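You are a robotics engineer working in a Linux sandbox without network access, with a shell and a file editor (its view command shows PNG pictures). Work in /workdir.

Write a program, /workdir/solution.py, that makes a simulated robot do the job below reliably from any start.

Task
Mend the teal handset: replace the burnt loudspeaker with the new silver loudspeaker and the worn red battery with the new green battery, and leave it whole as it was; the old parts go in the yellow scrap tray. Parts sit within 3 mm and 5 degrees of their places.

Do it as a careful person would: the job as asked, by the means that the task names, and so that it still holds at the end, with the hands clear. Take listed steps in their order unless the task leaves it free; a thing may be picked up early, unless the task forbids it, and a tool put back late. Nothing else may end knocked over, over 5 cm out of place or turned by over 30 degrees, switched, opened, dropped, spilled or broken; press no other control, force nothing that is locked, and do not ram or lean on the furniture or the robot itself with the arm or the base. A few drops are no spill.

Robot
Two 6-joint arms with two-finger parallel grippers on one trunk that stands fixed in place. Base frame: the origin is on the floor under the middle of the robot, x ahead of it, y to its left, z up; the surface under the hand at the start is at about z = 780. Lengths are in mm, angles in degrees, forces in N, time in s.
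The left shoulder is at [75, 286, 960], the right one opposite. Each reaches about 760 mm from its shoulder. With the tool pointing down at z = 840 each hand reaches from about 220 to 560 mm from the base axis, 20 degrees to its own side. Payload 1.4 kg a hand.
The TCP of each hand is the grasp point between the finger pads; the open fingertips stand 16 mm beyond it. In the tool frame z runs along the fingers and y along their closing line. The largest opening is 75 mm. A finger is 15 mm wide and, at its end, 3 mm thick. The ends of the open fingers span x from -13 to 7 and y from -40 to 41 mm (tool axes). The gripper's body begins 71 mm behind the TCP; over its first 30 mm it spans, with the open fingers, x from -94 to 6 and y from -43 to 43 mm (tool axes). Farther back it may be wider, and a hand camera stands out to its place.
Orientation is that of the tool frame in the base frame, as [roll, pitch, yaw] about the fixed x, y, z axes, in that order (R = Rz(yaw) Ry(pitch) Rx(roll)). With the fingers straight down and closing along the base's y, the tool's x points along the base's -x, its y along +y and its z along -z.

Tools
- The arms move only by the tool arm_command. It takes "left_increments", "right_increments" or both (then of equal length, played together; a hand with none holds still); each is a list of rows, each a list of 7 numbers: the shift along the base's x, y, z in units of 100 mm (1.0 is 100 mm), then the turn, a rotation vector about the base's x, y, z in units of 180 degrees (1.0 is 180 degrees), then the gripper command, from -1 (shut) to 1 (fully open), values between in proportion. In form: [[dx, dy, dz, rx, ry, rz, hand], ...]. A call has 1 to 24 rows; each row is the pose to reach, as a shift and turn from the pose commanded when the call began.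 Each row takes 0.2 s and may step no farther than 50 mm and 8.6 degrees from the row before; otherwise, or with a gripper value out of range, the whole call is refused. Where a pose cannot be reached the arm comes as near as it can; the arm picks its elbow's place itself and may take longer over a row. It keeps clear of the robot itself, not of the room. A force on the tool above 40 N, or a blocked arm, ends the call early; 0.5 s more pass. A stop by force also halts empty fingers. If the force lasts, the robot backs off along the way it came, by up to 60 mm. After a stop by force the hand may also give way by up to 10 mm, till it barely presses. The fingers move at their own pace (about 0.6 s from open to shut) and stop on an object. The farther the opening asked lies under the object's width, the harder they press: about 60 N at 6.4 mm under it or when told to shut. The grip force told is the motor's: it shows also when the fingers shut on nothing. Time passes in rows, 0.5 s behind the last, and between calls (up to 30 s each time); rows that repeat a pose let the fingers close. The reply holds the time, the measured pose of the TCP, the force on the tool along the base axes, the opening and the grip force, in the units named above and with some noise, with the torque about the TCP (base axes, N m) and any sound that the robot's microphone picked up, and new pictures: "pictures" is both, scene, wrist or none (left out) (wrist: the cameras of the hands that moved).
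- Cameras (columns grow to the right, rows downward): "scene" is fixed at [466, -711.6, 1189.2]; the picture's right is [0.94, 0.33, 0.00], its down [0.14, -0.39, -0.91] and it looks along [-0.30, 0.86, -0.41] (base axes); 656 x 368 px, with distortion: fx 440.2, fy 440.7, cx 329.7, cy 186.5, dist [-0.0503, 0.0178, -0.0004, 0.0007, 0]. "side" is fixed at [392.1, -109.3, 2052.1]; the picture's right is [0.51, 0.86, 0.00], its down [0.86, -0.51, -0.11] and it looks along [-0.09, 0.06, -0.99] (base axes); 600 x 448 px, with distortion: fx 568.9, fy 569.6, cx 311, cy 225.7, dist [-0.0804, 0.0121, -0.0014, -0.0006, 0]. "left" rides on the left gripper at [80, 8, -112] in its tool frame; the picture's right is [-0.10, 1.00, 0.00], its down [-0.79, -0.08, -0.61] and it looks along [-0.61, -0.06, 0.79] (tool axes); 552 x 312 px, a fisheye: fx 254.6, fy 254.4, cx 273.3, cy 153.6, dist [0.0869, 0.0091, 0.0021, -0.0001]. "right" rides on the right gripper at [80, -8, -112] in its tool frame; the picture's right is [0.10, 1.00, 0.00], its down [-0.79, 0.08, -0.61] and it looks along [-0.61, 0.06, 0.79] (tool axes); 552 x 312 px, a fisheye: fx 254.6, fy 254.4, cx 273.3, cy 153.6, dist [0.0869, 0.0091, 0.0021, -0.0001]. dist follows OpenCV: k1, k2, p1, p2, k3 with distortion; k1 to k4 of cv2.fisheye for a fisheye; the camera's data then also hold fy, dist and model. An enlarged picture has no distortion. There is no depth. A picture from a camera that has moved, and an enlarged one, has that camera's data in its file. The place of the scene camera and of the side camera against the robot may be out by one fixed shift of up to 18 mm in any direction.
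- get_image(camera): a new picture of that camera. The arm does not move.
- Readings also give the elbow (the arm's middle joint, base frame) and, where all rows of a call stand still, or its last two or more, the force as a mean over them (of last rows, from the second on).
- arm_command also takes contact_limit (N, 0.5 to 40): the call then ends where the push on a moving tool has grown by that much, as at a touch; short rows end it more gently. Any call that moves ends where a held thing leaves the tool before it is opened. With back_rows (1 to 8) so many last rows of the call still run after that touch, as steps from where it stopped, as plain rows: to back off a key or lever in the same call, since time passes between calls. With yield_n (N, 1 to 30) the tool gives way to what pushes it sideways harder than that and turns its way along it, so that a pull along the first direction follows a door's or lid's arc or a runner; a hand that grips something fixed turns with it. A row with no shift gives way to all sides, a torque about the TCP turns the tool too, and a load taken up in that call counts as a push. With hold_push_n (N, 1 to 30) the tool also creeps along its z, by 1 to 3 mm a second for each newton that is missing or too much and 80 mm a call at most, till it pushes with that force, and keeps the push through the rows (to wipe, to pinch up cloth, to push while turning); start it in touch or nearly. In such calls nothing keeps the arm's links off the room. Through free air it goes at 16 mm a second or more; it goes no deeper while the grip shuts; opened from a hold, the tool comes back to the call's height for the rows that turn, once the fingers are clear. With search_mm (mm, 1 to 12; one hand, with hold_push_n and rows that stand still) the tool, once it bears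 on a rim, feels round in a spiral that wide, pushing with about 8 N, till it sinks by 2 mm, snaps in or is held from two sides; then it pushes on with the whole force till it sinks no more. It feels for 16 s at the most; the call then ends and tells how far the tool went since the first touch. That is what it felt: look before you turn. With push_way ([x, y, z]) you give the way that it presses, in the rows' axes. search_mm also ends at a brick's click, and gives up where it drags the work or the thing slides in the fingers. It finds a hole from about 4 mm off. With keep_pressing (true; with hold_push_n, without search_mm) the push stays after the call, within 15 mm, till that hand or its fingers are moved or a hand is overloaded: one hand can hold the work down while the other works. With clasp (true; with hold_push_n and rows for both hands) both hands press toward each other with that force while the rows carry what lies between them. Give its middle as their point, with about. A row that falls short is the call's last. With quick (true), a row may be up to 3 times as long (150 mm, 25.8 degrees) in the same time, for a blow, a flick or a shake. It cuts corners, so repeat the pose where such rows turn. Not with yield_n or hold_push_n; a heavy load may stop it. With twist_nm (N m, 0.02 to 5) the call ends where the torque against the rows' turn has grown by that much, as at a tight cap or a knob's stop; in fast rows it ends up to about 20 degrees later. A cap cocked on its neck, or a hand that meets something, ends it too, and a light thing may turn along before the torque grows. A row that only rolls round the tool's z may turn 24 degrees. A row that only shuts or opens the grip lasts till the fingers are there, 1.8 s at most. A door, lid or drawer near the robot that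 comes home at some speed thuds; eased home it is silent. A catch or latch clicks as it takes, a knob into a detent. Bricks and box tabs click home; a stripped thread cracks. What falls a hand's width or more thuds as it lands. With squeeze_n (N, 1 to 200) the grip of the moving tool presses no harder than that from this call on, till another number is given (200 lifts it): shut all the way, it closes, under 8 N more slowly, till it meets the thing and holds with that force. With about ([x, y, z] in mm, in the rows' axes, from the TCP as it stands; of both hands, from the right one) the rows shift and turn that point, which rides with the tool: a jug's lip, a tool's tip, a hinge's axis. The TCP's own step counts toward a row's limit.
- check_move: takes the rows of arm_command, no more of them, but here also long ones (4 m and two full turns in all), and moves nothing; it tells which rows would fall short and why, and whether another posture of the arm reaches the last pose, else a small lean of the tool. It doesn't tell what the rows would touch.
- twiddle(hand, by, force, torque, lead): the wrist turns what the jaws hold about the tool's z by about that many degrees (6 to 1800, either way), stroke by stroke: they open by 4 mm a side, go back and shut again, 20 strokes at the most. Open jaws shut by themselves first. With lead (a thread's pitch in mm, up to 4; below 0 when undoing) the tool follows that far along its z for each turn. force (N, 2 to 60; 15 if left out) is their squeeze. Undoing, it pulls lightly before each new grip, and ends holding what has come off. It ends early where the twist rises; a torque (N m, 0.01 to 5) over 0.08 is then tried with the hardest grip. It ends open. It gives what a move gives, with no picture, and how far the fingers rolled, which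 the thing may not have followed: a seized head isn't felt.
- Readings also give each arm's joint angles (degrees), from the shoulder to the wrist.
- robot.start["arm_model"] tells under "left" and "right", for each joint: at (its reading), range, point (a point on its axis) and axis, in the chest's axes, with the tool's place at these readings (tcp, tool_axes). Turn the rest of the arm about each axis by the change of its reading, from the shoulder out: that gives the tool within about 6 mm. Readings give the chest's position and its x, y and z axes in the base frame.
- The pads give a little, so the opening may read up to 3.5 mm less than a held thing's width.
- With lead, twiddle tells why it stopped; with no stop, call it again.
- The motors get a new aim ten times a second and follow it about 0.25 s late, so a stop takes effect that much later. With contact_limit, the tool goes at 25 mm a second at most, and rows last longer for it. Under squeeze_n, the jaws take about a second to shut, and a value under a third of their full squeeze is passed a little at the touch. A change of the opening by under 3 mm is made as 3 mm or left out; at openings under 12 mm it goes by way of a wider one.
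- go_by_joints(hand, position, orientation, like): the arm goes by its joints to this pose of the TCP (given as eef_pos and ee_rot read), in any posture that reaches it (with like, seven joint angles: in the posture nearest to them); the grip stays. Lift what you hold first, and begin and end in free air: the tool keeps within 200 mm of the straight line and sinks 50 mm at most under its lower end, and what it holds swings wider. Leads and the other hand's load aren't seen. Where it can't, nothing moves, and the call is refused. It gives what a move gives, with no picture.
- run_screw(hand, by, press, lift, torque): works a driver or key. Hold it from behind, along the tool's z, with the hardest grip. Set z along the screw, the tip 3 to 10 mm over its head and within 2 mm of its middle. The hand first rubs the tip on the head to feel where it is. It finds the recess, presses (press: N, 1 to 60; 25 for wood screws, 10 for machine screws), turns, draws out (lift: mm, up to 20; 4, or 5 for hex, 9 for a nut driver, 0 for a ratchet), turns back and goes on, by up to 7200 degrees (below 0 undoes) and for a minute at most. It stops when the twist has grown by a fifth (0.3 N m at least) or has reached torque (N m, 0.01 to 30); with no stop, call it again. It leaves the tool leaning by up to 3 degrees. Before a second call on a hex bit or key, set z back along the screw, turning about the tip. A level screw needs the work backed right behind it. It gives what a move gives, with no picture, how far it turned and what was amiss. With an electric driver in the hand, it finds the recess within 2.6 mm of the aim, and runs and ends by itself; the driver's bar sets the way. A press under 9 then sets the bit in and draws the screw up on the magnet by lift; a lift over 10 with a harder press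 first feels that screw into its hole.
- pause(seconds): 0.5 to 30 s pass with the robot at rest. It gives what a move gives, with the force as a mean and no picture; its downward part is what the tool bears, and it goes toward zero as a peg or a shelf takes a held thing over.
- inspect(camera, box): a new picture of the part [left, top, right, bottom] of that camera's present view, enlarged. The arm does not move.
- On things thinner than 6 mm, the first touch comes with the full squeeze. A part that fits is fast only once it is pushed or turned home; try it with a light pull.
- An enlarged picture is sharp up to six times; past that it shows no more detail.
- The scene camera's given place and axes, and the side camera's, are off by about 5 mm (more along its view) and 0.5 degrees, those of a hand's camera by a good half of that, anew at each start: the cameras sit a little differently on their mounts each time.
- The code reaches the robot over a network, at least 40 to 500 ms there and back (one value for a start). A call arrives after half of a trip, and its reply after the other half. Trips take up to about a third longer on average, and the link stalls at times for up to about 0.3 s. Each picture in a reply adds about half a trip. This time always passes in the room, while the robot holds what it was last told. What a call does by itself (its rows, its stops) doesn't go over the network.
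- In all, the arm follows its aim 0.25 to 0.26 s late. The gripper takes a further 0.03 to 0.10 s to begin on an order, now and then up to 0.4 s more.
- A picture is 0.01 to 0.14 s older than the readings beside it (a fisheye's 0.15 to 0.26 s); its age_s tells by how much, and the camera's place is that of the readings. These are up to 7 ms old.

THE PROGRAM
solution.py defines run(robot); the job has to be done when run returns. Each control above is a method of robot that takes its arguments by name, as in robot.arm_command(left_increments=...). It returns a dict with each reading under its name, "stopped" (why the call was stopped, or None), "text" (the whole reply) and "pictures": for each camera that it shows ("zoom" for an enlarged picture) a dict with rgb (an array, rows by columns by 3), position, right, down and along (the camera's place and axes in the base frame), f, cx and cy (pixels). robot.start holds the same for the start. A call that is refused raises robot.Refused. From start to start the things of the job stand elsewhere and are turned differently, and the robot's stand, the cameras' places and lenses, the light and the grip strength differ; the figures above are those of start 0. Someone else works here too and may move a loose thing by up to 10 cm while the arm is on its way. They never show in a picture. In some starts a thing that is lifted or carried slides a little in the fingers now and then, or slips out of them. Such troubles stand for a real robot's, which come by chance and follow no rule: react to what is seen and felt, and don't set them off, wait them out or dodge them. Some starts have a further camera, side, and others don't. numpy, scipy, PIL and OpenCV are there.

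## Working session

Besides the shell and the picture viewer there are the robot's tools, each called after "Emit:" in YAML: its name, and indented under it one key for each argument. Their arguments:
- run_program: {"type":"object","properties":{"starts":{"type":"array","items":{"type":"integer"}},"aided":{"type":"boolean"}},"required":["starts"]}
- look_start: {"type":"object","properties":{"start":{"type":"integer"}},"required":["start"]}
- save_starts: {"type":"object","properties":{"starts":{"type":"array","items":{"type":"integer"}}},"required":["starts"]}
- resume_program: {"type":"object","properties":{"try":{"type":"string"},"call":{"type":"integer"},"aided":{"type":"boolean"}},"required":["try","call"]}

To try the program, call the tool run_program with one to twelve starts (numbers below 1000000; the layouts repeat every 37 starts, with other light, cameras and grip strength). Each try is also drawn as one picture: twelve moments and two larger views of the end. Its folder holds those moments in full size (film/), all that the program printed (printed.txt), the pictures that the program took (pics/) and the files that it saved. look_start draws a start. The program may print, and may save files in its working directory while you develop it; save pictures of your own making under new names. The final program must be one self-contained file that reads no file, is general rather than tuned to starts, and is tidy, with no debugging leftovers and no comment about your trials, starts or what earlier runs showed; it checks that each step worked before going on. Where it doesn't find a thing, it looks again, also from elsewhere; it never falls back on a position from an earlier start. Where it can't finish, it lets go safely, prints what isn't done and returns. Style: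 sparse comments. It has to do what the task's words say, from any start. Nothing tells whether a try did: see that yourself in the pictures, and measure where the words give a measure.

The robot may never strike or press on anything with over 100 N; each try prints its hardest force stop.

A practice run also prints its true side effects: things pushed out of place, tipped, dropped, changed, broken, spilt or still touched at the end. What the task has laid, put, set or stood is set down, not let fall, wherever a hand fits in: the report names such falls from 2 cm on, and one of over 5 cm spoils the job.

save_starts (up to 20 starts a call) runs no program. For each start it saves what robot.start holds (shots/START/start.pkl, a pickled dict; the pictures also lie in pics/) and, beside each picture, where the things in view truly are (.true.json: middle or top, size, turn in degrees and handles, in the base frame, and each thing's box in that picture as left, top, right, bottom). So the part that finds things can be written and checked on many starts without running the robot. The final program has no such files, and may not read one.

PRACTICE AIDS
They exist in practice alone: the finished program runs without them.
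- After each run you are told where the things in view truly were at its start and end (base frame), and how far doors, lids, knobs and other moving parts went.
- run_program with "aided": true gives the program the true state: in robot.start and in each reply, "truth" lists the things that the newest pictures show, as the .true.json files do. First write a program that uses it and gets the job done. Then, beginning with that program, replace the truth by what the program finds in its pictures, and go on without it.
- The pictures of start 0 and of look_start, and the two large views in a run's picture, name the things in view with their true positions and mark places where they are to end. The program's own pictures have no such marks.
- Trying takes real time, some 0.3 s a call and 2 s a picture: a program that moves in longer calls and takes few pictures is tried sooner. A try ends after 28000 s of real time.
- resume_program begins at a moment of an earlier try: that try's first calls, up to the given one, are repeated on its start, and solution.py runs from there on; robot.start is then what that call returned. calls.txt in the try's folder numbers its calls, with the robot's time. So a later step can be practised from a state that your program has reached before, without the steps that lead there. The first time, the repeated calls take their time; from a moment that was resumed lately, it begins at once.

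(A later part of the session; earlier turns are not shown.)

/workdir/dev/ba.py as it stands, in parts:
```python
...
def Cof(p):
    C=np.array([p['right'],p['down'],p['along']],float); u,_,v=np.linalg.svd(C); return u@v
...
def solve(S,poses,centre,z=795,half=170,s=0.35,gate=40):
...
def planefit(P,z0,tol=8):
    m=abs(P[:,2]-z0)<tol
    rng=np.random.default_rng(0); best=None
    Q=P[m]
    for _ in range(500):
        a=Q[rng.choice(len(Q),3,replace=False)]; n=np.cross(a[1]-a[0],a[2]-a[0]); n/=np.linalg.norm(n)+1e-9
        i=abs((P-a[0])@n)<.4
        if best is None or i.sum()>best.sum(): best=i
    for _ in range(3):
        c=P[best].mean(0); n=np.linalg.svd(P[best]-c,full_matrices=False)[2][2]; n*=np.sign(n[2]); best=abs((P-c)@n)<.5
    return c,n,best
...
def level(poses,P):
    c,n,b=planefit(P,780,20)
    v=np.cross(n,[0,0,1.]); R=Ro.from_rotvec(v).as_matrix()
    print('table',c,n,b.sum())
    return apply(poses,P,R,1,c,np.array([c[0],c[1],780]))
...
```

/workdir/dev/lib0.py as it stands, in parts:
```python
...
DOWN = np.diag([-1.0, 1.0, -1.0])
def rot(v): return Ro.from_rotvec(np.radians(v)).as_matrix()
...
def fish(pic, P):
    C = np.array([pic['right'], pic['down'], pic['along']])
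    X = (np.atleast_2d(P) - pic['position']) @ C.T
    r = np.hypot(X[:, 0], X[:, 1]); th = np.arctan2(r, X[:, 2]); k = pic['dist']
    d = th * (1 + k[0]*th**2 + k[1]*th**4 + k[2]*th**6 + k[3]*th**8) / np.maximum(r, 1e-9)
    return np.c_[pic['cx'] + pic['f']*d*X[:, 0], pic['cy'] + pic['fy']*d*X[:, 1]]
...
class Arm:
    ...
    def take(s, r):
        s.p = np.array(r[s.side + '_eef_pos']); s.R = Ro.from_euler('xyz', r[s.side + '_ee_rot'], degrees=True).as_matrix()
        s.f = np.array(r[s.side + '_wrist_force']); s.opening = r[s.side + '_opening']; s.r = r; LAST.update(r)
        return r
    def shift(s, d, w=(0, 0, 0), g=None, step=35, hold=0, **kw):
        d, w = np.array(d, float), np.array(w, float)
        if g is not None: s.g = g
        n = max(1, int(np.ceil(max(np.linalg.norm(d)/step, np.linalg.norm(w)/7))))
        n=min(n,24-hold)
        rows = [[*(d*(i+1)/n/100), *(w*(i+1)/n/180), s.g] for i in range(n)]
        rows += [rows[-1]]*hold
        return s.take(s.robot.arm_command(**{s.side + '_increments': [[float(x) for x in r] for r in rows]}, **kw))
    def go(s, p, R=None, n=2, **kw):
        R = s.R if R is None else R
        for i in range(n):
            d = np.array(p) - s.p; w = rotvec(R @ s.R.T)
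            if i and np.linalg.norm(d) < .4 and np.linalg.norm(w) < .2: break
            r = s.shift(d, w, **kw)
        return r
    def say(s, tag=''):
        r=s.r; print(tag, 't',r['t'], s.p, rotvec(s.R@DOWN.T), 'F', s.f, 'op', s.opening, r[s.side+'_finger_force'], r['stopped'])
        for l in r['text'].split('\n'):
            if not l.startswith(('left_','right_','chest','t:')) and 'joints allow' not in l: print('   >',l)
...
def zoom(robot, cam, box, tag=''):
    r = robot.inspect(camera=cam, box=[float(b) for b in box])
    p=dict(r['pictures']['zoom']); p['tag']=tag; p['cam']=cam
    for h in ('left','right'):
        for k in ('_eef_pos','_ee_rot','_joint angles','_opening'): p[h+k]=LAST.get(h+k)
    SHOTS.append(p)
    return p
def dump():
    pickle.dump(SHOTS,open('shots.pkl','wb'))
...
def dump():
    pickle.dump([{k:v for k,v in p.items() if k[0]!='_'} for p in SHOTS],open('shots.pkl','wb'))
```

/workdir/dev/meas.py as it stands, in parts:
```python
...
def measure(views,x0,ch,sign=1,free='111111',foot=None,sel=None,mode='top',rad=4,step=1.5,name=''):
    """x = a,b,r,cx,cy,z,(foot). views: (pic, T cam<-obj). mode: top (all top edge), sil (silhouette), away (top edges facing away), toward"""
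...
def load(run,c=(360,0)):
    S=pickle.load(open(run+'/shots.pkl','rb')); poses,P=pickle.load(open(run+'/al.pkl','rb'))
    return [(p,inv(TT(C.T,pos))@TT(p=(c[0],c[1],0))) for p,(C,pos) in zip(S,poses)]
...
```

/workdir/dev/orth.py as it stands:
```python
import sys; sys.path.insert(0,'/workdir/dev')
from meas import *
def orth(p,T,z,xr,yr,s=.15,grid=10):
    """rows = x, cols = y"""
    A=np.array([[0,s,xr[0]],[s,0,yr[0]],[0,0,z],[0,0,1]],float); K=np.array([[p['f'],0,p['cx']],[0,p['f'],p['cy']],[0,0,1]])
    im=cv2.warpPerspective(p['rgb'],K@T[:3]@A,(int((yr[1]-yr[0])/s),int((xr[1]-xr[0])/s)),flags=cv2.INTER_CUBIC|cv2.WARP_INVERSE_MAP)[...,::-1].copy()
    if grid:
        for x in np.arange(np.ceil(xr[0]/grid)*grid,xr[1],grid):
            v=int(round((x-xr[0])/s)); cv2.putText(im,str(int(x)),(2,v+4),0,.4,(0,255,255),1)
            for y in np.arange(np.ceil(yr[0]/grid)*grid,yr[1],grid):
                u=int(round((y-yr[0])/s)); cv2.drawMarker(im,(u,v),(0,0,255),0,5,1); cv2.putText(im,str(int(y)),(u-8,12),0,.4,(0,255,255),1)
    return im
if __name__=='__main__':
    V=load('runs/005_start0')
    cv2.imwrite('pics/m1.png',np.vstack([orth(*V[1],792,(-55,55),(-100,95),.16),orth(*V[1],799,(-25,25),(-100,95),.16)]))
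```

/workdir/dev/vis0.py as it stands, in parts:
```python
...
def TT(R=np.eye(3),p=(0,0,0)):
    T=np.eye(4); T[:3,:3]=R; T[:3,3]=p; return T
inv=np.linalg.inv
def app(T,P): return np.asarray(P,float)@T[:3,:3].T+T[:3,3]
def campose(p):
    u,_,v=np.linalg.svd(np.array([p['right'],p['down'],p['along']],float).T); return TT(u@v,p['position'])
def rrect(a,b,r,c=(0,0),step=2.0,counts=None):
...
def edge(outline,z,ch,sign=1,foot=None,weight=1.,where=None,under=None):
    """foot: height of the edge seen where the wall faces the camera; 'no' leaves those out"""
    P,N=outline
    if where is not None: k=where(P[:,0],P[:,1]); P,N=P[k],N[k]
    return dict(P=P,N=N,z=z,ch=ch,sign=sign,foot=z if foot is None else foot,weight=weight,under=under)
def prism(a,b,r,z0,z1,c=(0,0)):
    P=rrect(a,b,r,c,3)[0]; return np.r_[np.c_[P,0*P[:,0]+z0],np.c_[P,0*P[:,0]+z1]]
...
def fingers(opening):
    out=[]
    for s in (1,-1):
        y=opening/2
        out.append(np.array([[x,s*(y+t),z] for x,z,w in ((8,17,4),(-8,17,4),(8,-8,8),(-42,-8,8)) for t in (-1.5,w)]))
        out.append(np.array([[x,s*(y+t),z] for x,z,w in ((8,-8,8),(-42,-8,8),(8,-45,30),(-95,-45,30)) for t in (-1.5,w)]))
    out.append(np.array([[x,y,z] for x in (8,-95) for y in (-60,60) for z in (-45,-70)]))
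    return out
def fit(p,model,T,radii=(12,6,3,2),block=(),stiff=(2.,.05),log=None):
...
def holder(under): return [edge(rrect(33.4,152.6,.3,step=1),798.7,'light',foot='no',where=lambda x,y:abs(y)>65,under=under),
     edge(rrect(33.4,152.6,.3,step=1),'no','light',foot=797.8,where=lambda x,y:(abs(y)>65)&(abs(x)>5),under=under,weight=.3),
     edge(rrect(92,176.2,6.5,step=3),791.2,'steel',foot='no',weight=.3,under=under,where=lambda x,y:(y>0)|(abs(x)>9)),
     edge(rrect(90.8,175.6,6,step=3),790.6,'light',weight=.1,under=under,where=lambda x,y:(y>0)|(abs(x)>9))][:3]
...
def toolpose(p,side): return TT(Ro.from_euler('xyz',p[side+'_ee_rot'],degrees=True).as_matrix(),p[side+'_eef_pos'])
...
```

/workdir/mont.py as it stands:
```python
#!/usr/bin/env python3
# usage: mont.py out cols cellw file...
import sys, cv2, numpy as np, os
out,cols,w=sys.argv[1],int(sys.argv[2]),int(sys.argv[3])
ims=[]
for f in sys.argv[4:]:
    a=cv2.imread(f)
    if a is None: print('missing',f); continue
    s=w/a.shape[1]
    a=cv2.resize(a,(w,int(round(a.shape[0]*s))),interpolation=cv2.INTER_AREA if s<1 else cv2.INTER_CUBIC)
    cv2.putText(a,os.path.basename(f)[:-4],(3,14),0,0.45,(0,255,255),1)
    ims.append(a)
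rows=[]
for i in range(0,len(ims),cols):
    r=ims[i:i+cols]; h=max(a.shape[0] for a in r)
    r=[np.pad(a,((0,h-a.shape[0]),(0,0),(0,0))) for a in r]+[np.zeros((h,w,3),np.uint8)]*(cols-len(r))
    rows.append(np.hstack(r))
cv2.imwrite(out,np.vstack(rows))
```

View /workdir/start0/pics/000_scene.png

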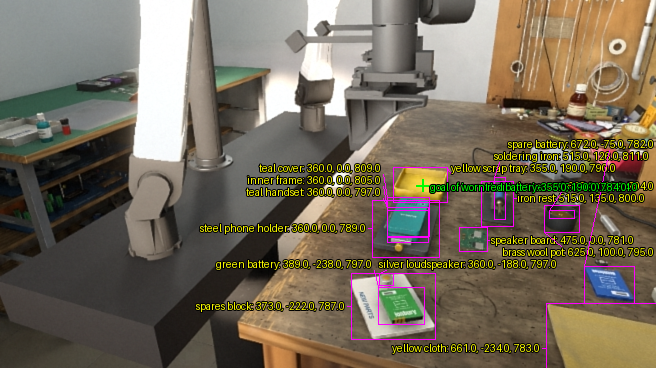

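```bash
cd /workdir && cat dev/align.py && cat dev/e2.py && cat > dev/e7.py <<'EOF'
def aim(A,P,half):
    """fisheye box around world point P (read frame)"""
    T=TT(A.R,A.p); s=1 if A.side=='left' else -1
    pic=dict(position=app(T,[80,8*s,-112]),right=A.R@np.array([-.1*s,.995,0]),down=A.R@np.array([-.79,-.079*s,-.608]),along=A.R@np.array([-.605,-.06*s,.794]),f=254.6,fy=254.4,cx=273.3,cy=153.6,dist=[.0869,.0091,.0021,0])
    u,v=fish(pic,P)[0]
    return [max(0,u-half),max(0,v-half),min(552,u+half),min(312,v+half)]
def view(robot,A,P,yaw,lean,dist,subs=(),wide=110,narrow=36):
    R=rot([0,0,yaw])@DOWN@rot([0,lean,0]); s=1 if A.side=='left' else -1
    d=R@np.array([-.605,-.06*s,.794]); d=rot(-14*R[:,1])@d
    p=np.array(P)-d*dist-R@np.array([80,8*s,-112])
    A.go(p,R,n=1); A.say('view')
    zoom(robot,A.side,aim(A,P,wide),'w')
    for q in subs: zoom(robot,A.side,aim(A,q,narrow),'n')
def run(robot):
    L,A=Arm(robot,'left'),Arm(robot,'right'); L.g=-1; A.g=-1
    L.shift([0,0,50]); A.shift([-15,0,25]); L.go([270,290,960],n=1); L.say()
    A.shift([-20,-60,60],g=1); 
    H=np.array([358,-3,806.]); subs=[H+[0,y,0] for y in (-38,0,40)]
    view(robot,A,H,90,0,190,subs)
    view(robot,A,H,90,25,175,subs)
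    view(robot,A,H,45,10,180,subs)
    view(robot,A,H,0,25,175,subs)
    view(robot,A,H,0,0,190,subs)
    view(robot,A,H,-45,0,190,subs)
    view(robot,A,H,-80,0,190,subs)
    dump()
EOF
cat dev/vis0.py dev/lib0.py dev/e7.py > solution.py
python3 - <<'EOF'
import sys; sys.path.insert(0,'dev')
from lib0 import *
for yaw,lean,dist in ((90,0,190),(90,25,175),(0,25,175),(0,-25,175)):
    R=rot([0,0,yaw])@DOWN@rot([0,lean,0]); s=-1
    d=R@np.array([-.605,-.06*s,.794]); d2=rot(14*R[:,1])@d
    print(R[:,2],d,d2,np.array([358,-3,806.])-d2*dist-R@np.array([80,8*s,-112]))
EOF
```

```text
import sys; sys.path.insert(0,'dev')
from ba import *
run=sys.argv[1]
S=pickle.load(open(run+'/shots.pkl','rb')); poses,P=pickle.load(open(run+'/ba.pkl','rb'))
c,n,b=planefit(P[abs(P[:,2]-809)<3],809,3); print('cover plane',c,np.degrees(n[:2]),b.sum()); zc=c[2]
# intersection of teal masks over views = top face
acc=[]
s=.1
for i in (0,1,5,6,12,13):
    im,H=ortho(S[i],*poses[i],zc,300,-90,s,(1800,1200)); im=im.astype(float)
    t=(im[...,1]+im[...,2])/2-im[...,0]; acc.append(t)
t=np.min([acc[k] for k in (0,1,3)],0)
m=(t>50).astype(np.uint8); cs,_=cv2.findContours(m,cv2.RETR_EXTERNAL,cv2.CHAIN_APPROX_NONE); cc=max(cs,key=cv2.contourArea)
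(u,v),(w,h),a=cv2.minAreaRect(cc); print(u,v,w*s,h*s,a)
if w<h: w,h,a=h,w,a-90
sc=126.05/(w*s); print('scale',sc,'width',h*s*sc,'height',(zc-780)*sc)
c0=np.array([300+v*s,-90+u*s,780]); R=Ro.from_euler('z',a,degrees=True).as_matrix()
poses,P=apply(poses,P,R,sc,c0,np.array([360,0,780]))
pickle.dump((poses,P),open(run+'/al.pkl','wb'))
h,b=np.histogram(P[:,2],np.arange(775,820,.25)); print([(float(x),int(y)) for x,y in zip(b,h) if y>2])
for p,(C,pos) in zip(S,poses):
    C0=Cof(p); Re=C.T@C0; tcp=np.array(p['right_eef_pos']); true=pos+Re@(tcp-p['position'])
    Rt=Ro.from_euler('xyz',p['right_ee_rot'],degrees=True).as_matrix()
    e=np.degrees(Ro.from_matrix(Re).as_rotvec())
    print(tcp,np.array(p['right_joint angles']),'rot err',e,'tool',Rt.T@e,'tcp err',true-tcp)
ims=[ortho(S[i],*poses[i],813,310,-110,.25,(880,400))[0] for i in (0,6)]+[ortho(S[i],*poses[i],792,310,-110,.25,(880,400))[0] for i in (0,6)]
cv2.imwrite('pics/m1.png',np.vstack([np.hstack(ims[:2]),np.hstack(ims[2:])])[...,::-1])
def run(robot):
    L,A=Arm(robot,'left'),Arm(robot,'right')
    L.go([260,330,990],n=1)
    A.go([400,-330,900],DOWN,n=1); A.say()
    szoom(robot,A.p+[10,-38,5],80)
    Re=rot([1.03,-1.54,.29]); R=Re.T@rot([0,0,90])@DOWN
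    e=np.array([0-1.1,3.2,-1.9])
    A.go([360,0,880]-e,R,n=1); A.say()
    A.go([360,0,850]-e,R,n=1); A.say()
    A.go([360,0,822]-e,R,n=1,step=5,contact_limit=15); A.say()
    szoom(robot,[360,0,810]); zoom(robot,'right',[130,0,420,210],'v')
    A.shift([0,0,0],g=-1,hold=3); A.say('shut')
    szoom(robot,[360,0,810]); zoom(robot,'right',[130,0,420,210],'v')
    for i in range(8):
        A.shift([0,0,3],step=1); A.say('up')
    szoom(robot,[360,0,810]); zoom(robot,'right',[130,0,420,210],'v')
    dump()
[ 0.  0. -1.] [-0.06  0.6  -0.79] [-0.06  0.39 -0.92] [361.4    1.96 868.19]
[-0.   -0.42 -0.91] [-0.06  0.21 -0.98] [-0.06 -0.03 -1.  ] [360.5   27.34 845.3 ]
[-0.42  0.   -0.91] [ 0.21  0.06 -0.98] [-0.03  0.06 -1.  ] [388.34  -5.5  845.3 ]
[ 0.42  0.   -0.91] [ 0.88  0.06 -0.46] [ 0.75  0.06 -0.66] [347.4  -5.5 854.5]
```

```bash
cd /workdir && sed -i 's/d=rot(-14\*R/d=rot(14*R/' dev/e7.py && cat dev/vis0.py dev/lib0.py dev/e7.py > solution.py
```

```text
(no output)
```

Emit:
resume_program:
  try: "013_start0"
  call: 40

```text
start 0: the program ran to its end; ended at 69 s after 39 calls; force stops 0; side effects: teal cover is still touched; picture: runs/018_start0/film.png
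truly, at the start (base frame, mm): silver loudspeaker middle [360.0, -188.0, 797.0], turned -60.0 degrees; green battery middle [389.0, -238.0, 797.0], turned -60.0 degrees; teal handset middle [360.0, 0.0, 797.0], turned -90.0 degrees; inner frame middle [360.0, 0.0, 805.0], turned -90.0 degrees; teal cover middle [360.0, 0.0, 809.0], turned -90.0 degrees; yellow scrap tray top [355.0, 190.0, 784.0], turned -90.0 degrees; steel phone holder middle [360.0, 0.0, 789.0], turned -90.0 degrees; spares block middle [373.0, -222.0, 787.0], turned -60.0 degrees; yellow scrap tray middle [355.0, 190.0, 790.0], turned -90.0 degrees; speaker board middle [475.0, 0.0, 781.0], turned -90.0 degrees; soldering iron middle [515.0, 126.0, 811.0], turned 0.0 degrees; iron rest middle [515.0, 135.0, 800.0], turned -90.0 degrees; brass wool middle [625.0, 100.0, 794.0]; brass wool pot middle [625.0, 100.0, 795.0], turned -90.0 degrees; yellow cloth middle [661.0, -234.0, 783.0], its own corners [[580.0, -162.0, 787.0], [590.0, -309.0, 783.0], [737.0, -304.0, 784.0], [724.0, -161.0, 783.0]], 100% lying open; spare battery middle [672.0, -75.0, 782.0], turned 94.0 degrees
truly, at the end (base frame, mm): silver loudspeaker middle [360.0, -188.0, 797.0], turned -60.0 degrees; green battery middle [389.0, -238.0, 797.0], turned -60.0 degrees; teal handset middle [362.0, 0.0, 797.0], turned -90.0 degrees; inner frame middle [362.0, 0.0, 805.0], turned -90.0 degrees; teal cover middle [269.0, 278.0, 944.0], turned -90.0 degrees; worn red battery middle [362.0, -9.0, 806.0], turned -90.0 degrees; yellow scrap tray top [355.0, 190.0, 784.0], turned -90.0 degrees; steel phone holder middle [362.0, 0.0, 789.0], turned -90.0 degrees; speaker board middle [475.0, 0.0, 781.0], turned -90.0 degrees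; yellow scrap tray middle [355.0, 190.0, 790.0], turned -90.0 degrees; soldering iron middle [515.0, 126.0, 811.0], turned 0.0 degrees; iron rest middle [515.0, 135.0, 800.0], turned -90.0 degrees; spares block middle [373.0, -222.0, 787.0], turned -60.0 degrees; brass wool middle [625.0, 100.0, 794.0]; brass wool pot middle [625.0, 100.0, 795.0], turned -90.0 degrees; iron cord middle [502.0, 398.0, 786.0]
truly, parts that move: station heat knob turns from -120 (shut) to 120 (open) degrees: -120 at the start, -120 to -120 on the way, -120 at the end
 t 51.0 [268.8 288.  962.1] [  0.06   2.59 -89.06] F [ 0.7 -0.4  1. ] op 53.1 56.5 None
view t 54.3 [361.5   0.2 869.3] [-0.24 -0.08 90.1 ] F [-4.7 -3.4 -0.8] op 74.2 0.1 None
view t 56.2 [359.8  15.5 857.2] [-9.77  9.87 89.9 ] F [-2.2 -2.2 -0.6] op 74.2 0.0 None
   > right hand out of reach, approached as far as the arm can: row 3 (row 3: joint 4 at its end (1 is at the shoulder); short by 9.0 mm and 6.0 degrees)
view t 57.9 [360.9  13.7 856.7] [-9.68  9.65 86.18] F [-0.7 -1.2  0.2] op 74.2 0.0 None
   > right hand out of reach, approached as far as the arm can: row 1 (row 1: joint 4 at its end (1 is at the shoulder); short by 2.0 mm and 3.0 degrees)
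view t 59.5 [360.7  12.9 855.7] [-9.22  9.57 84.69] F [-3.  -4.7  0.1] op 74.2 0.1 None
   > right hand out of reach, approached as far as the arm can: row 1 (row 1: joint 4 at its end (1 is at the shoulder); short by 2.0 mm and 5.0 degrees)
view t 63.4 [363.   -7.5 866.9] [ 0.  -0.  -0.3] F [4.1 3.3 0.5] op 74.2 0.1 None
view t 66.1 [359.1  -8.4 867.4] [ -0.25   0.21 -44.8 ] F [ 2.1  2.6 -0.4] op 74.2 0.3 None
view t 68.6 [356.3 -10.  868.6] [  0.02  -0.15 -78.5 ] F [1.7 2.  0.1] op 74.2 0.0 None
```

```bash
cd /workdir && ls runs/018_start0/pics | grep png | tr '\n' ' '; f=(runs/018_start0/pics/*.png); python3 mont.py pics/m1.png 4 420 ${f[@]:0:8} ${f[@]:16:4} ${f[@]:24:4}
```

```text
060_zoom.png 061_zoom.png 062_zoom.png 063_zoom.png 065_zoom.png 066_zoom.png 067_zoom.png 068_zoom.png 070_zoom.png 071_zoom.png 072_zoom.png 073_zoom.png 076_zoom.png 077_zoom.png 078_zoom.png 079_zoom.png 081_zoom.png 082_zoom.png 083_zoom.png 084_zoom.png 087_zoom.png 088_zoom.png 089_zoom.png 090_zoom.png 092_zoom.png 093_zoom.png 094_zoom.png 095_zoom.png 
```

View /workdir/pics/m1.png

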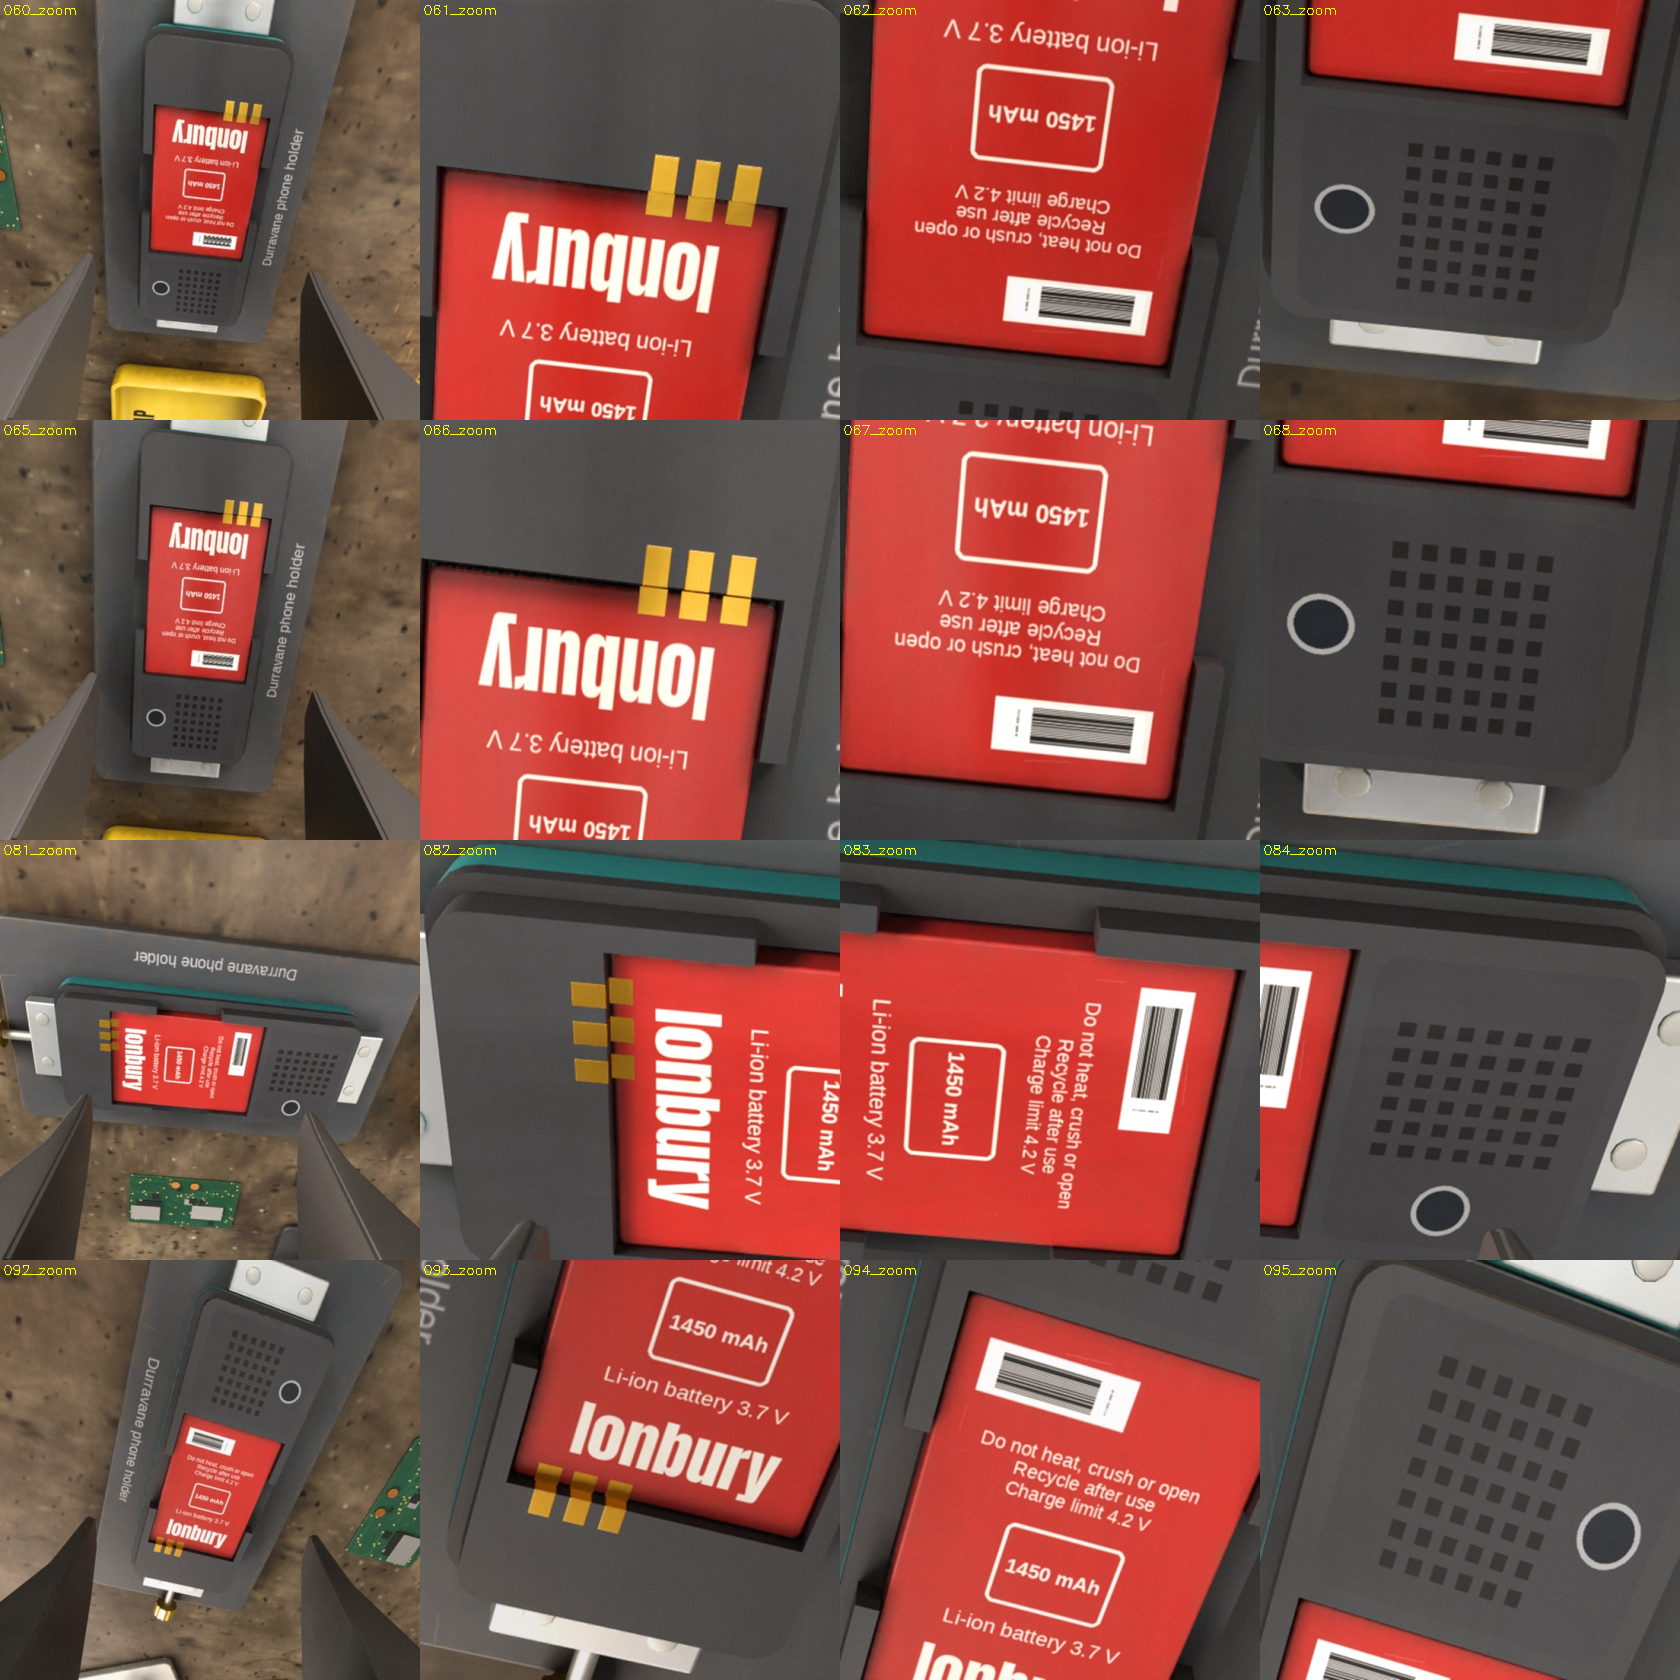

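```bash
cd /workdir && cat > dev/ba2.py <<'EOF'
import sys; sys.path.insert(0,'/workdir/dev')
from ba import *
import vis0
from vis0 import TT,inv,app,campose
def bundle(run,centre=(360,0),z=795,half=150,use=lambda p:p['tag']=='w'):
    S=pickle.load(open(run+'/shots.pkl','rb')); W=[p for p in S if use(p)]
    poses=[(Cof(p),np.array(p['position'])) for p in W]
    poses,P=solve(W,poses,centre,z=z,half=half)
    poses,P=level(poses,P)
    poses,P=solve(W,poses,centre,z=z,half=half,gate=25)
    poses,P=level(poses,P)
    h,b=np.histogram(P[:,2],np.arange(775,820,.5)); print([(float(x),int(y)) for x,y in zip(b,h) if y>2])
    k=-1
    for p in S:
        if use(p): k+=1; C,pos=poses[k]; E=TT(C.T,pos)@inv(campose(p))
        p['W']=E@campose(p)
    return S,P
if __name__=='__main__':
    S,P=bundle(sys.argv[1])
    pickle.dump((S,P),open(sys.argv[1]+'/b2.pkl','wb'))
EOF
python3 dev/ba2.py runs/018_start0
cat > dev/t4.py <<'EOF'
import sys; sys.path.insert(0,'/workdir/dev')
from orth import *
S,P=pickle.load(open('runs/018_start0/b2.pkl','rb'))
V=[(p,inv(p['W'])@TT(p=(362,0,0))) for p in S]
W=[v for v in V if v[0]['tag']=='w']
x=measure(W,[42,61,1,0,-9,809],'red',mode='away',name='bat',rad=14)
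x=measure(W,[54,126,7,0,0,792.5],'teal',mode='toward',name='foot',rad=14)
cv2.imwrite('pics/m1.png',np.vstack([orth(*W[i],811,(-45,45),(-85,85),.16) for i in (1,4)]))
EOF
python3 dev/t4.py
```

```text
tracks 700 median err 0.12426830813282322 per cam [436 435 454 431 372 370 365]
table [364.87 -10.07 782.99] [0.03 0.02 1.  ] 188
tracks 682 median err 0.12523738010974048 per cam [436 424 434 413 361 344 375]Traceback (most recent call last):
  File "/workdir/dev/ba2.py", line 19, in <module>
    S,P=bundle(sys.argv[1])
        ~~~~~~^^^^^^^^^^^^^
  File "/workdir/dev/ba2.py", line 11, in bundle
    poses,P=level(poses,P)
            ~~~~~^^^^^^^^^
  File "/workdir/dev/ba.py", line 90, in level
    c,n,b=planefit(P,780,20)
          ~~~~~~~~^^^^^^^^^^
  File "/workdir/dev/ba.py", line 85, in planefit
    c=P[best].mean(0); n=np.linalg.svd(P[best]-c,full_matrices=False)[2][2]; n*=np.sign(n[2]); best=abs((P-c)@n)<.5
                         ~~~~~~~~~~~~~~~~~~~~~~~~~~~~~~~~~~~~~~~~~~~~~~~^^^
IndexError: index 2 is out of bounds for axis 0 with size 1
Traceback (most recent call last):
  File "/workdir/dev/t4.py", line 3, in <module>
    S,P=pickle.load(open('runs/018_start0/b2.pkl','rb'))
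                    ~~~~^^^^^^^^^^^^^^^^^^^^^^^^^^^^^^^
FileNotFoundError: [Errno 2] No such file or directory: 'runs/018_start0/b2.pkl'
```

View /workdir/pics/m1.png

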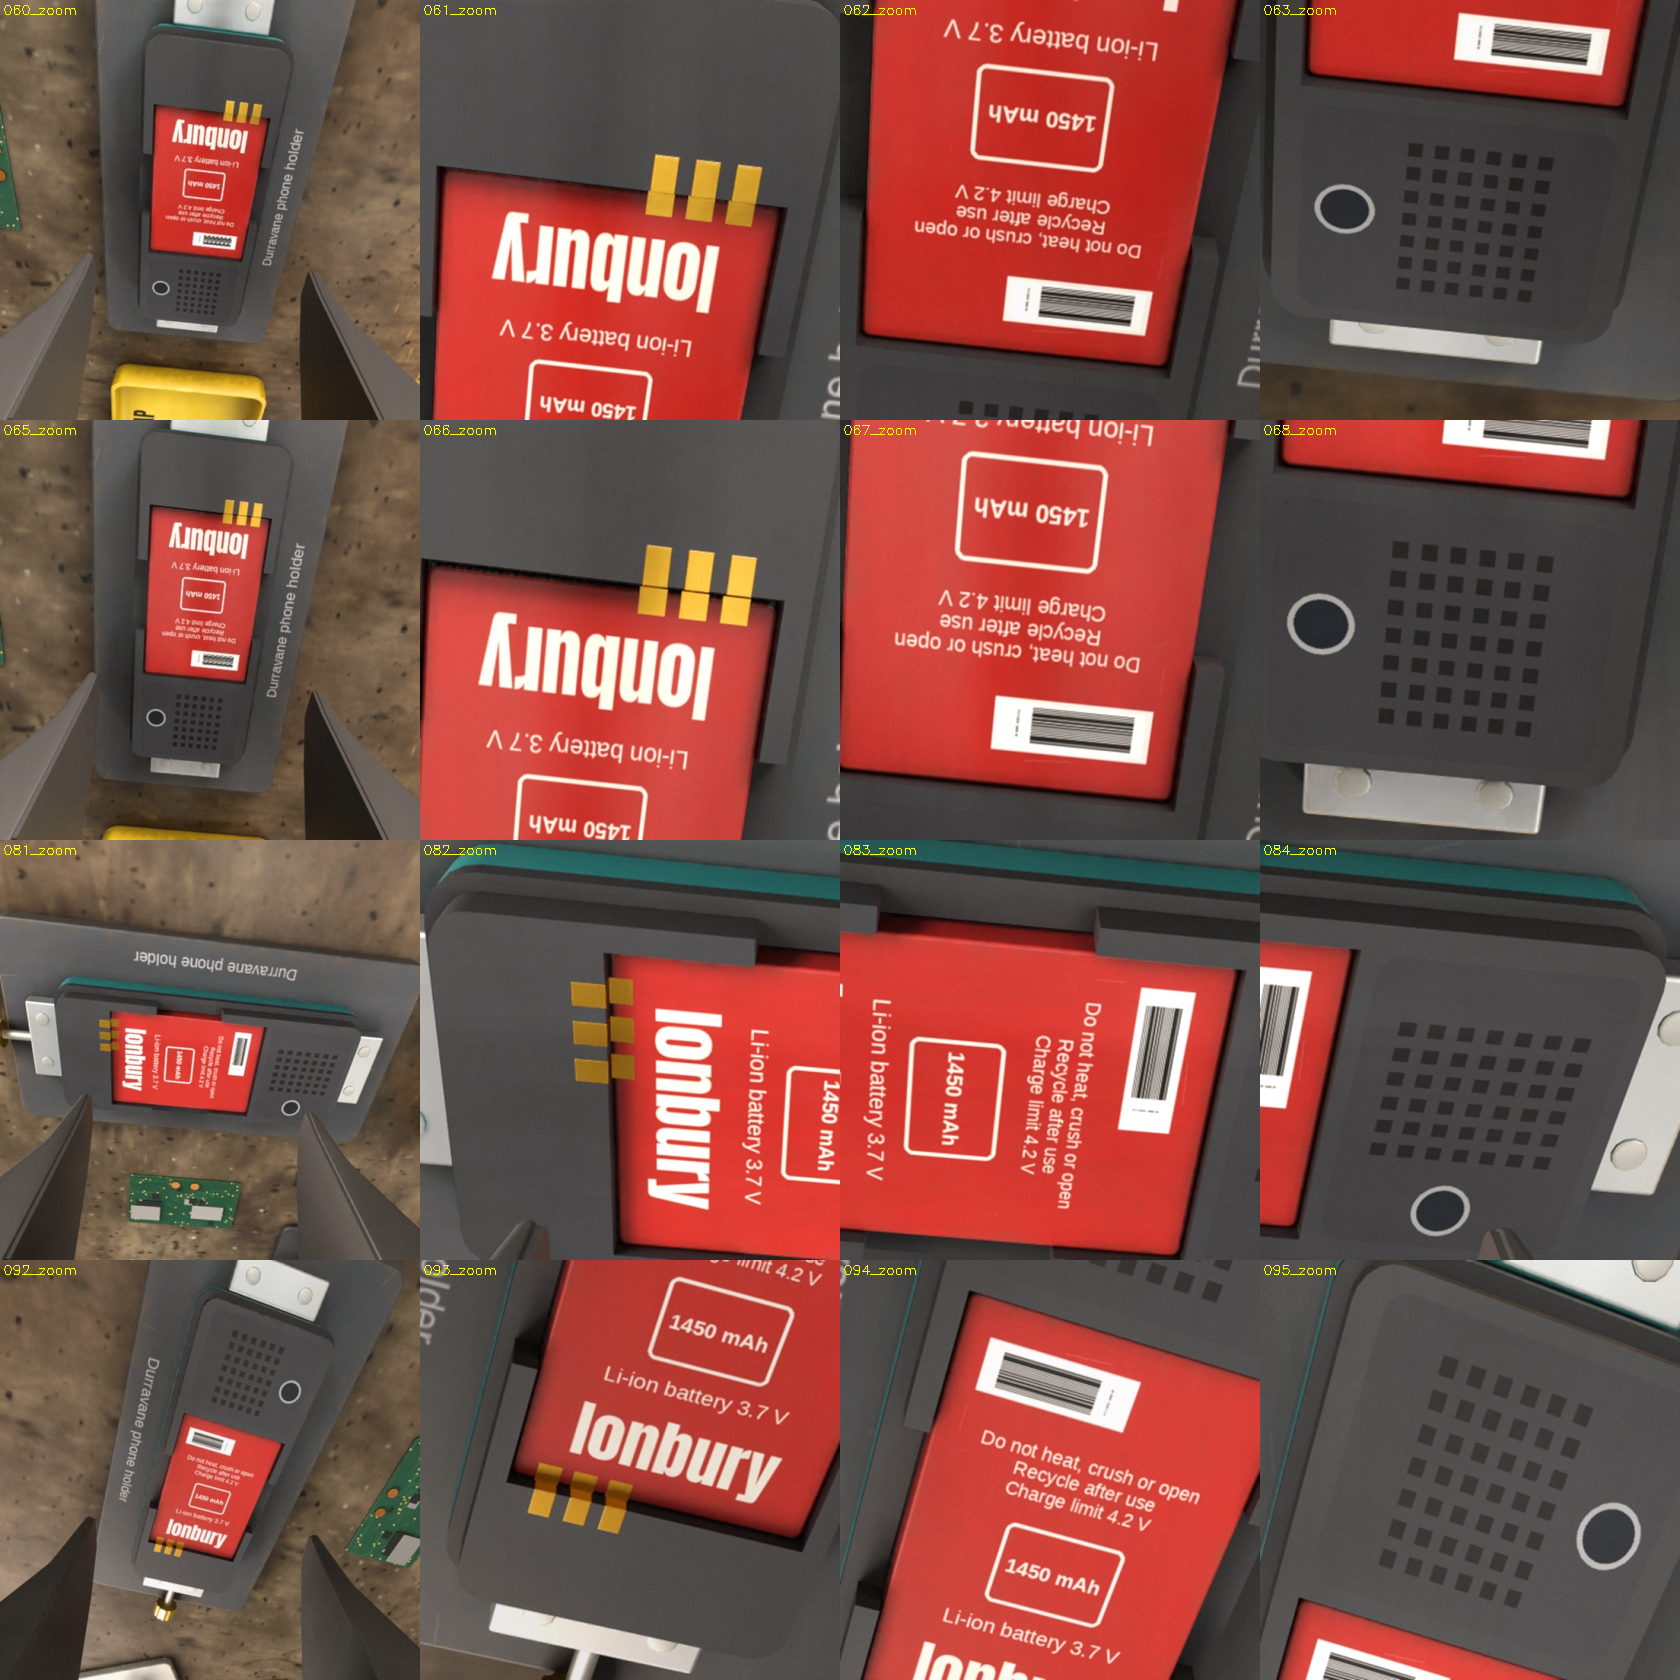

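```bash
cd /workdir && python3 - <<'EOF'
s=open('dev/ba.py').read()
s=s.replace("n/=np.linalg.norm(n)+1e-9\n","n/=np.linalg.norm(n)+1e-9\n        if abs(n[2])<.98: continue\n")
open('dev/ba.py','w').write(s)
EOF
python3 dev/ba2.py runs/018_start0 && python3 dev/t4.py
```

```text
tracks 700 median err 0.12426830813282322 per cam [436 435 454 431 372 370 365]
table [364.87 -10.07 782.99] [0.03 0.02 1.  ] 188
tracks 682 median err 0.12523738010974048 per cam [436 424 434 413 361 344 375]
table [364.29 -11.38 782.41] [-0.  0.  1.] 203
[(778.5, 4), (779.0, 21), (779.5, 103), (780.0, 100), (780.5, 23), (781.0, 10), (781.5, 4), (791.5, 63), (792.0, 21), (792.5, 3), (808.5, 111), (809.0, 88), (809.5, 3), (810.0, 7), (810.5, 15), (811.0, 25)]
bat red away [ 41.7   60.35   2.31  -2.58 -14.3  808.7    0.  ] n 694 med 0.19
foot teal toward [ 1149.66 -4355.12     8.95   545.   -2246.47   793.85     0.  ] n 6 med 0.09
```

```bash
cd /workdir && cat > dev/t4.py <<'EOF'
import sys; sys.path.insert(0,'/workdir/dev')
from orth import *
def align(S,model,O,use=lambda p:p['tag']=='w',radii=(12,6,3,2)):
    Os=[]
    for p in S:
        if not use(p): continue
        blk=[app(inv(campose(p))@toolpose(p,p['cam']),f) for f in fingers(p[p['cam']+'_opening'])]
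        T,fr,n=fit(p,model,inv(p['W'])@O,radii,blk,stiff=(.5,.05))
        Q=p['W']@T; v=np.r_[app(Q,[0,0,800]),np.degrees(Ro.from_matrix(Q[:3,:3]).as_rotvec())]; print(v,round(fr,2),n); Os.append(v)
    v=np.median(Os,0)
    return TT(Ro.from_rotvec(np.radians([0,0,v[5]])).as_matrix(),[v[0],v[1],0])
if __name__=='__main__':
    S,P=pickle.load(open('runs/018_start0/b2.pkl','rb'))
    OPEN=[prism(54,126,7,792,804),prism(50,122,6,804,811)]
    M=holder(OPEN)+[edge(rrect(53.8,126,7),'no','teal',foot=792.8,where=lambda x,y:abs(x)>19,weight=.5),edge(rrect(41.7,60.4,2,(0,-9)),808.7,'red',foot='no')]
    O=align(S,M,TT(p=(359.4,-5.3,0)))
    V=[(p,inv(p['W'])@O) for p in S]; pickle.dump(V,open('runs/018_start0/V.pkl','wb'))
    W=[v for v in V if v[0]['tag']=='w']
    x=measure(W,[42,61,1,0,-9,809],'red',mode='away',name='bat',rad=5)
    def comp(i,z):
        ims=[orth(*V[4*i+k],z,(-34,34),(-70,70),.1) for k in (1,2,3)]
        out=ims[1].copy(); out[:,:480]=ims[0][:,:480]; out[:,900:]=ims[2][:,900:]; return out
    cv2.imwrite('pics/m1.png',np.vstack([comp(1,811),comp(4,811)]))
EOF
python3 dev/t4.py
```

```text
[359.53  -4.85 798.98  -0.37  -0.18  -0.39] 0.99 264
[359.55  -5.32 799.37  -0.49  -0.39  -0.39] 0.92 238
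[359.56  -5.3  799.29  -0.44  -0.25  -0.43] 0.95 252
[359.54  -5.22 799.17  -0.43  -0.15  -0.44] 0.99 238
[360.34  -5.27 798.45  -0.14  -0.1   -0.54] 0.98 299
[360.19  -5.96 798.56   0.1    0.1   -0.43] 0.98 271
[359.9   -6.18 798.55   0.28   0.19  -0.37] 0.8 240
bat red away [ 41.6   60.12   1.68  -0.05  -9.07 808.72   0.  ] n 694 med 0.09
```

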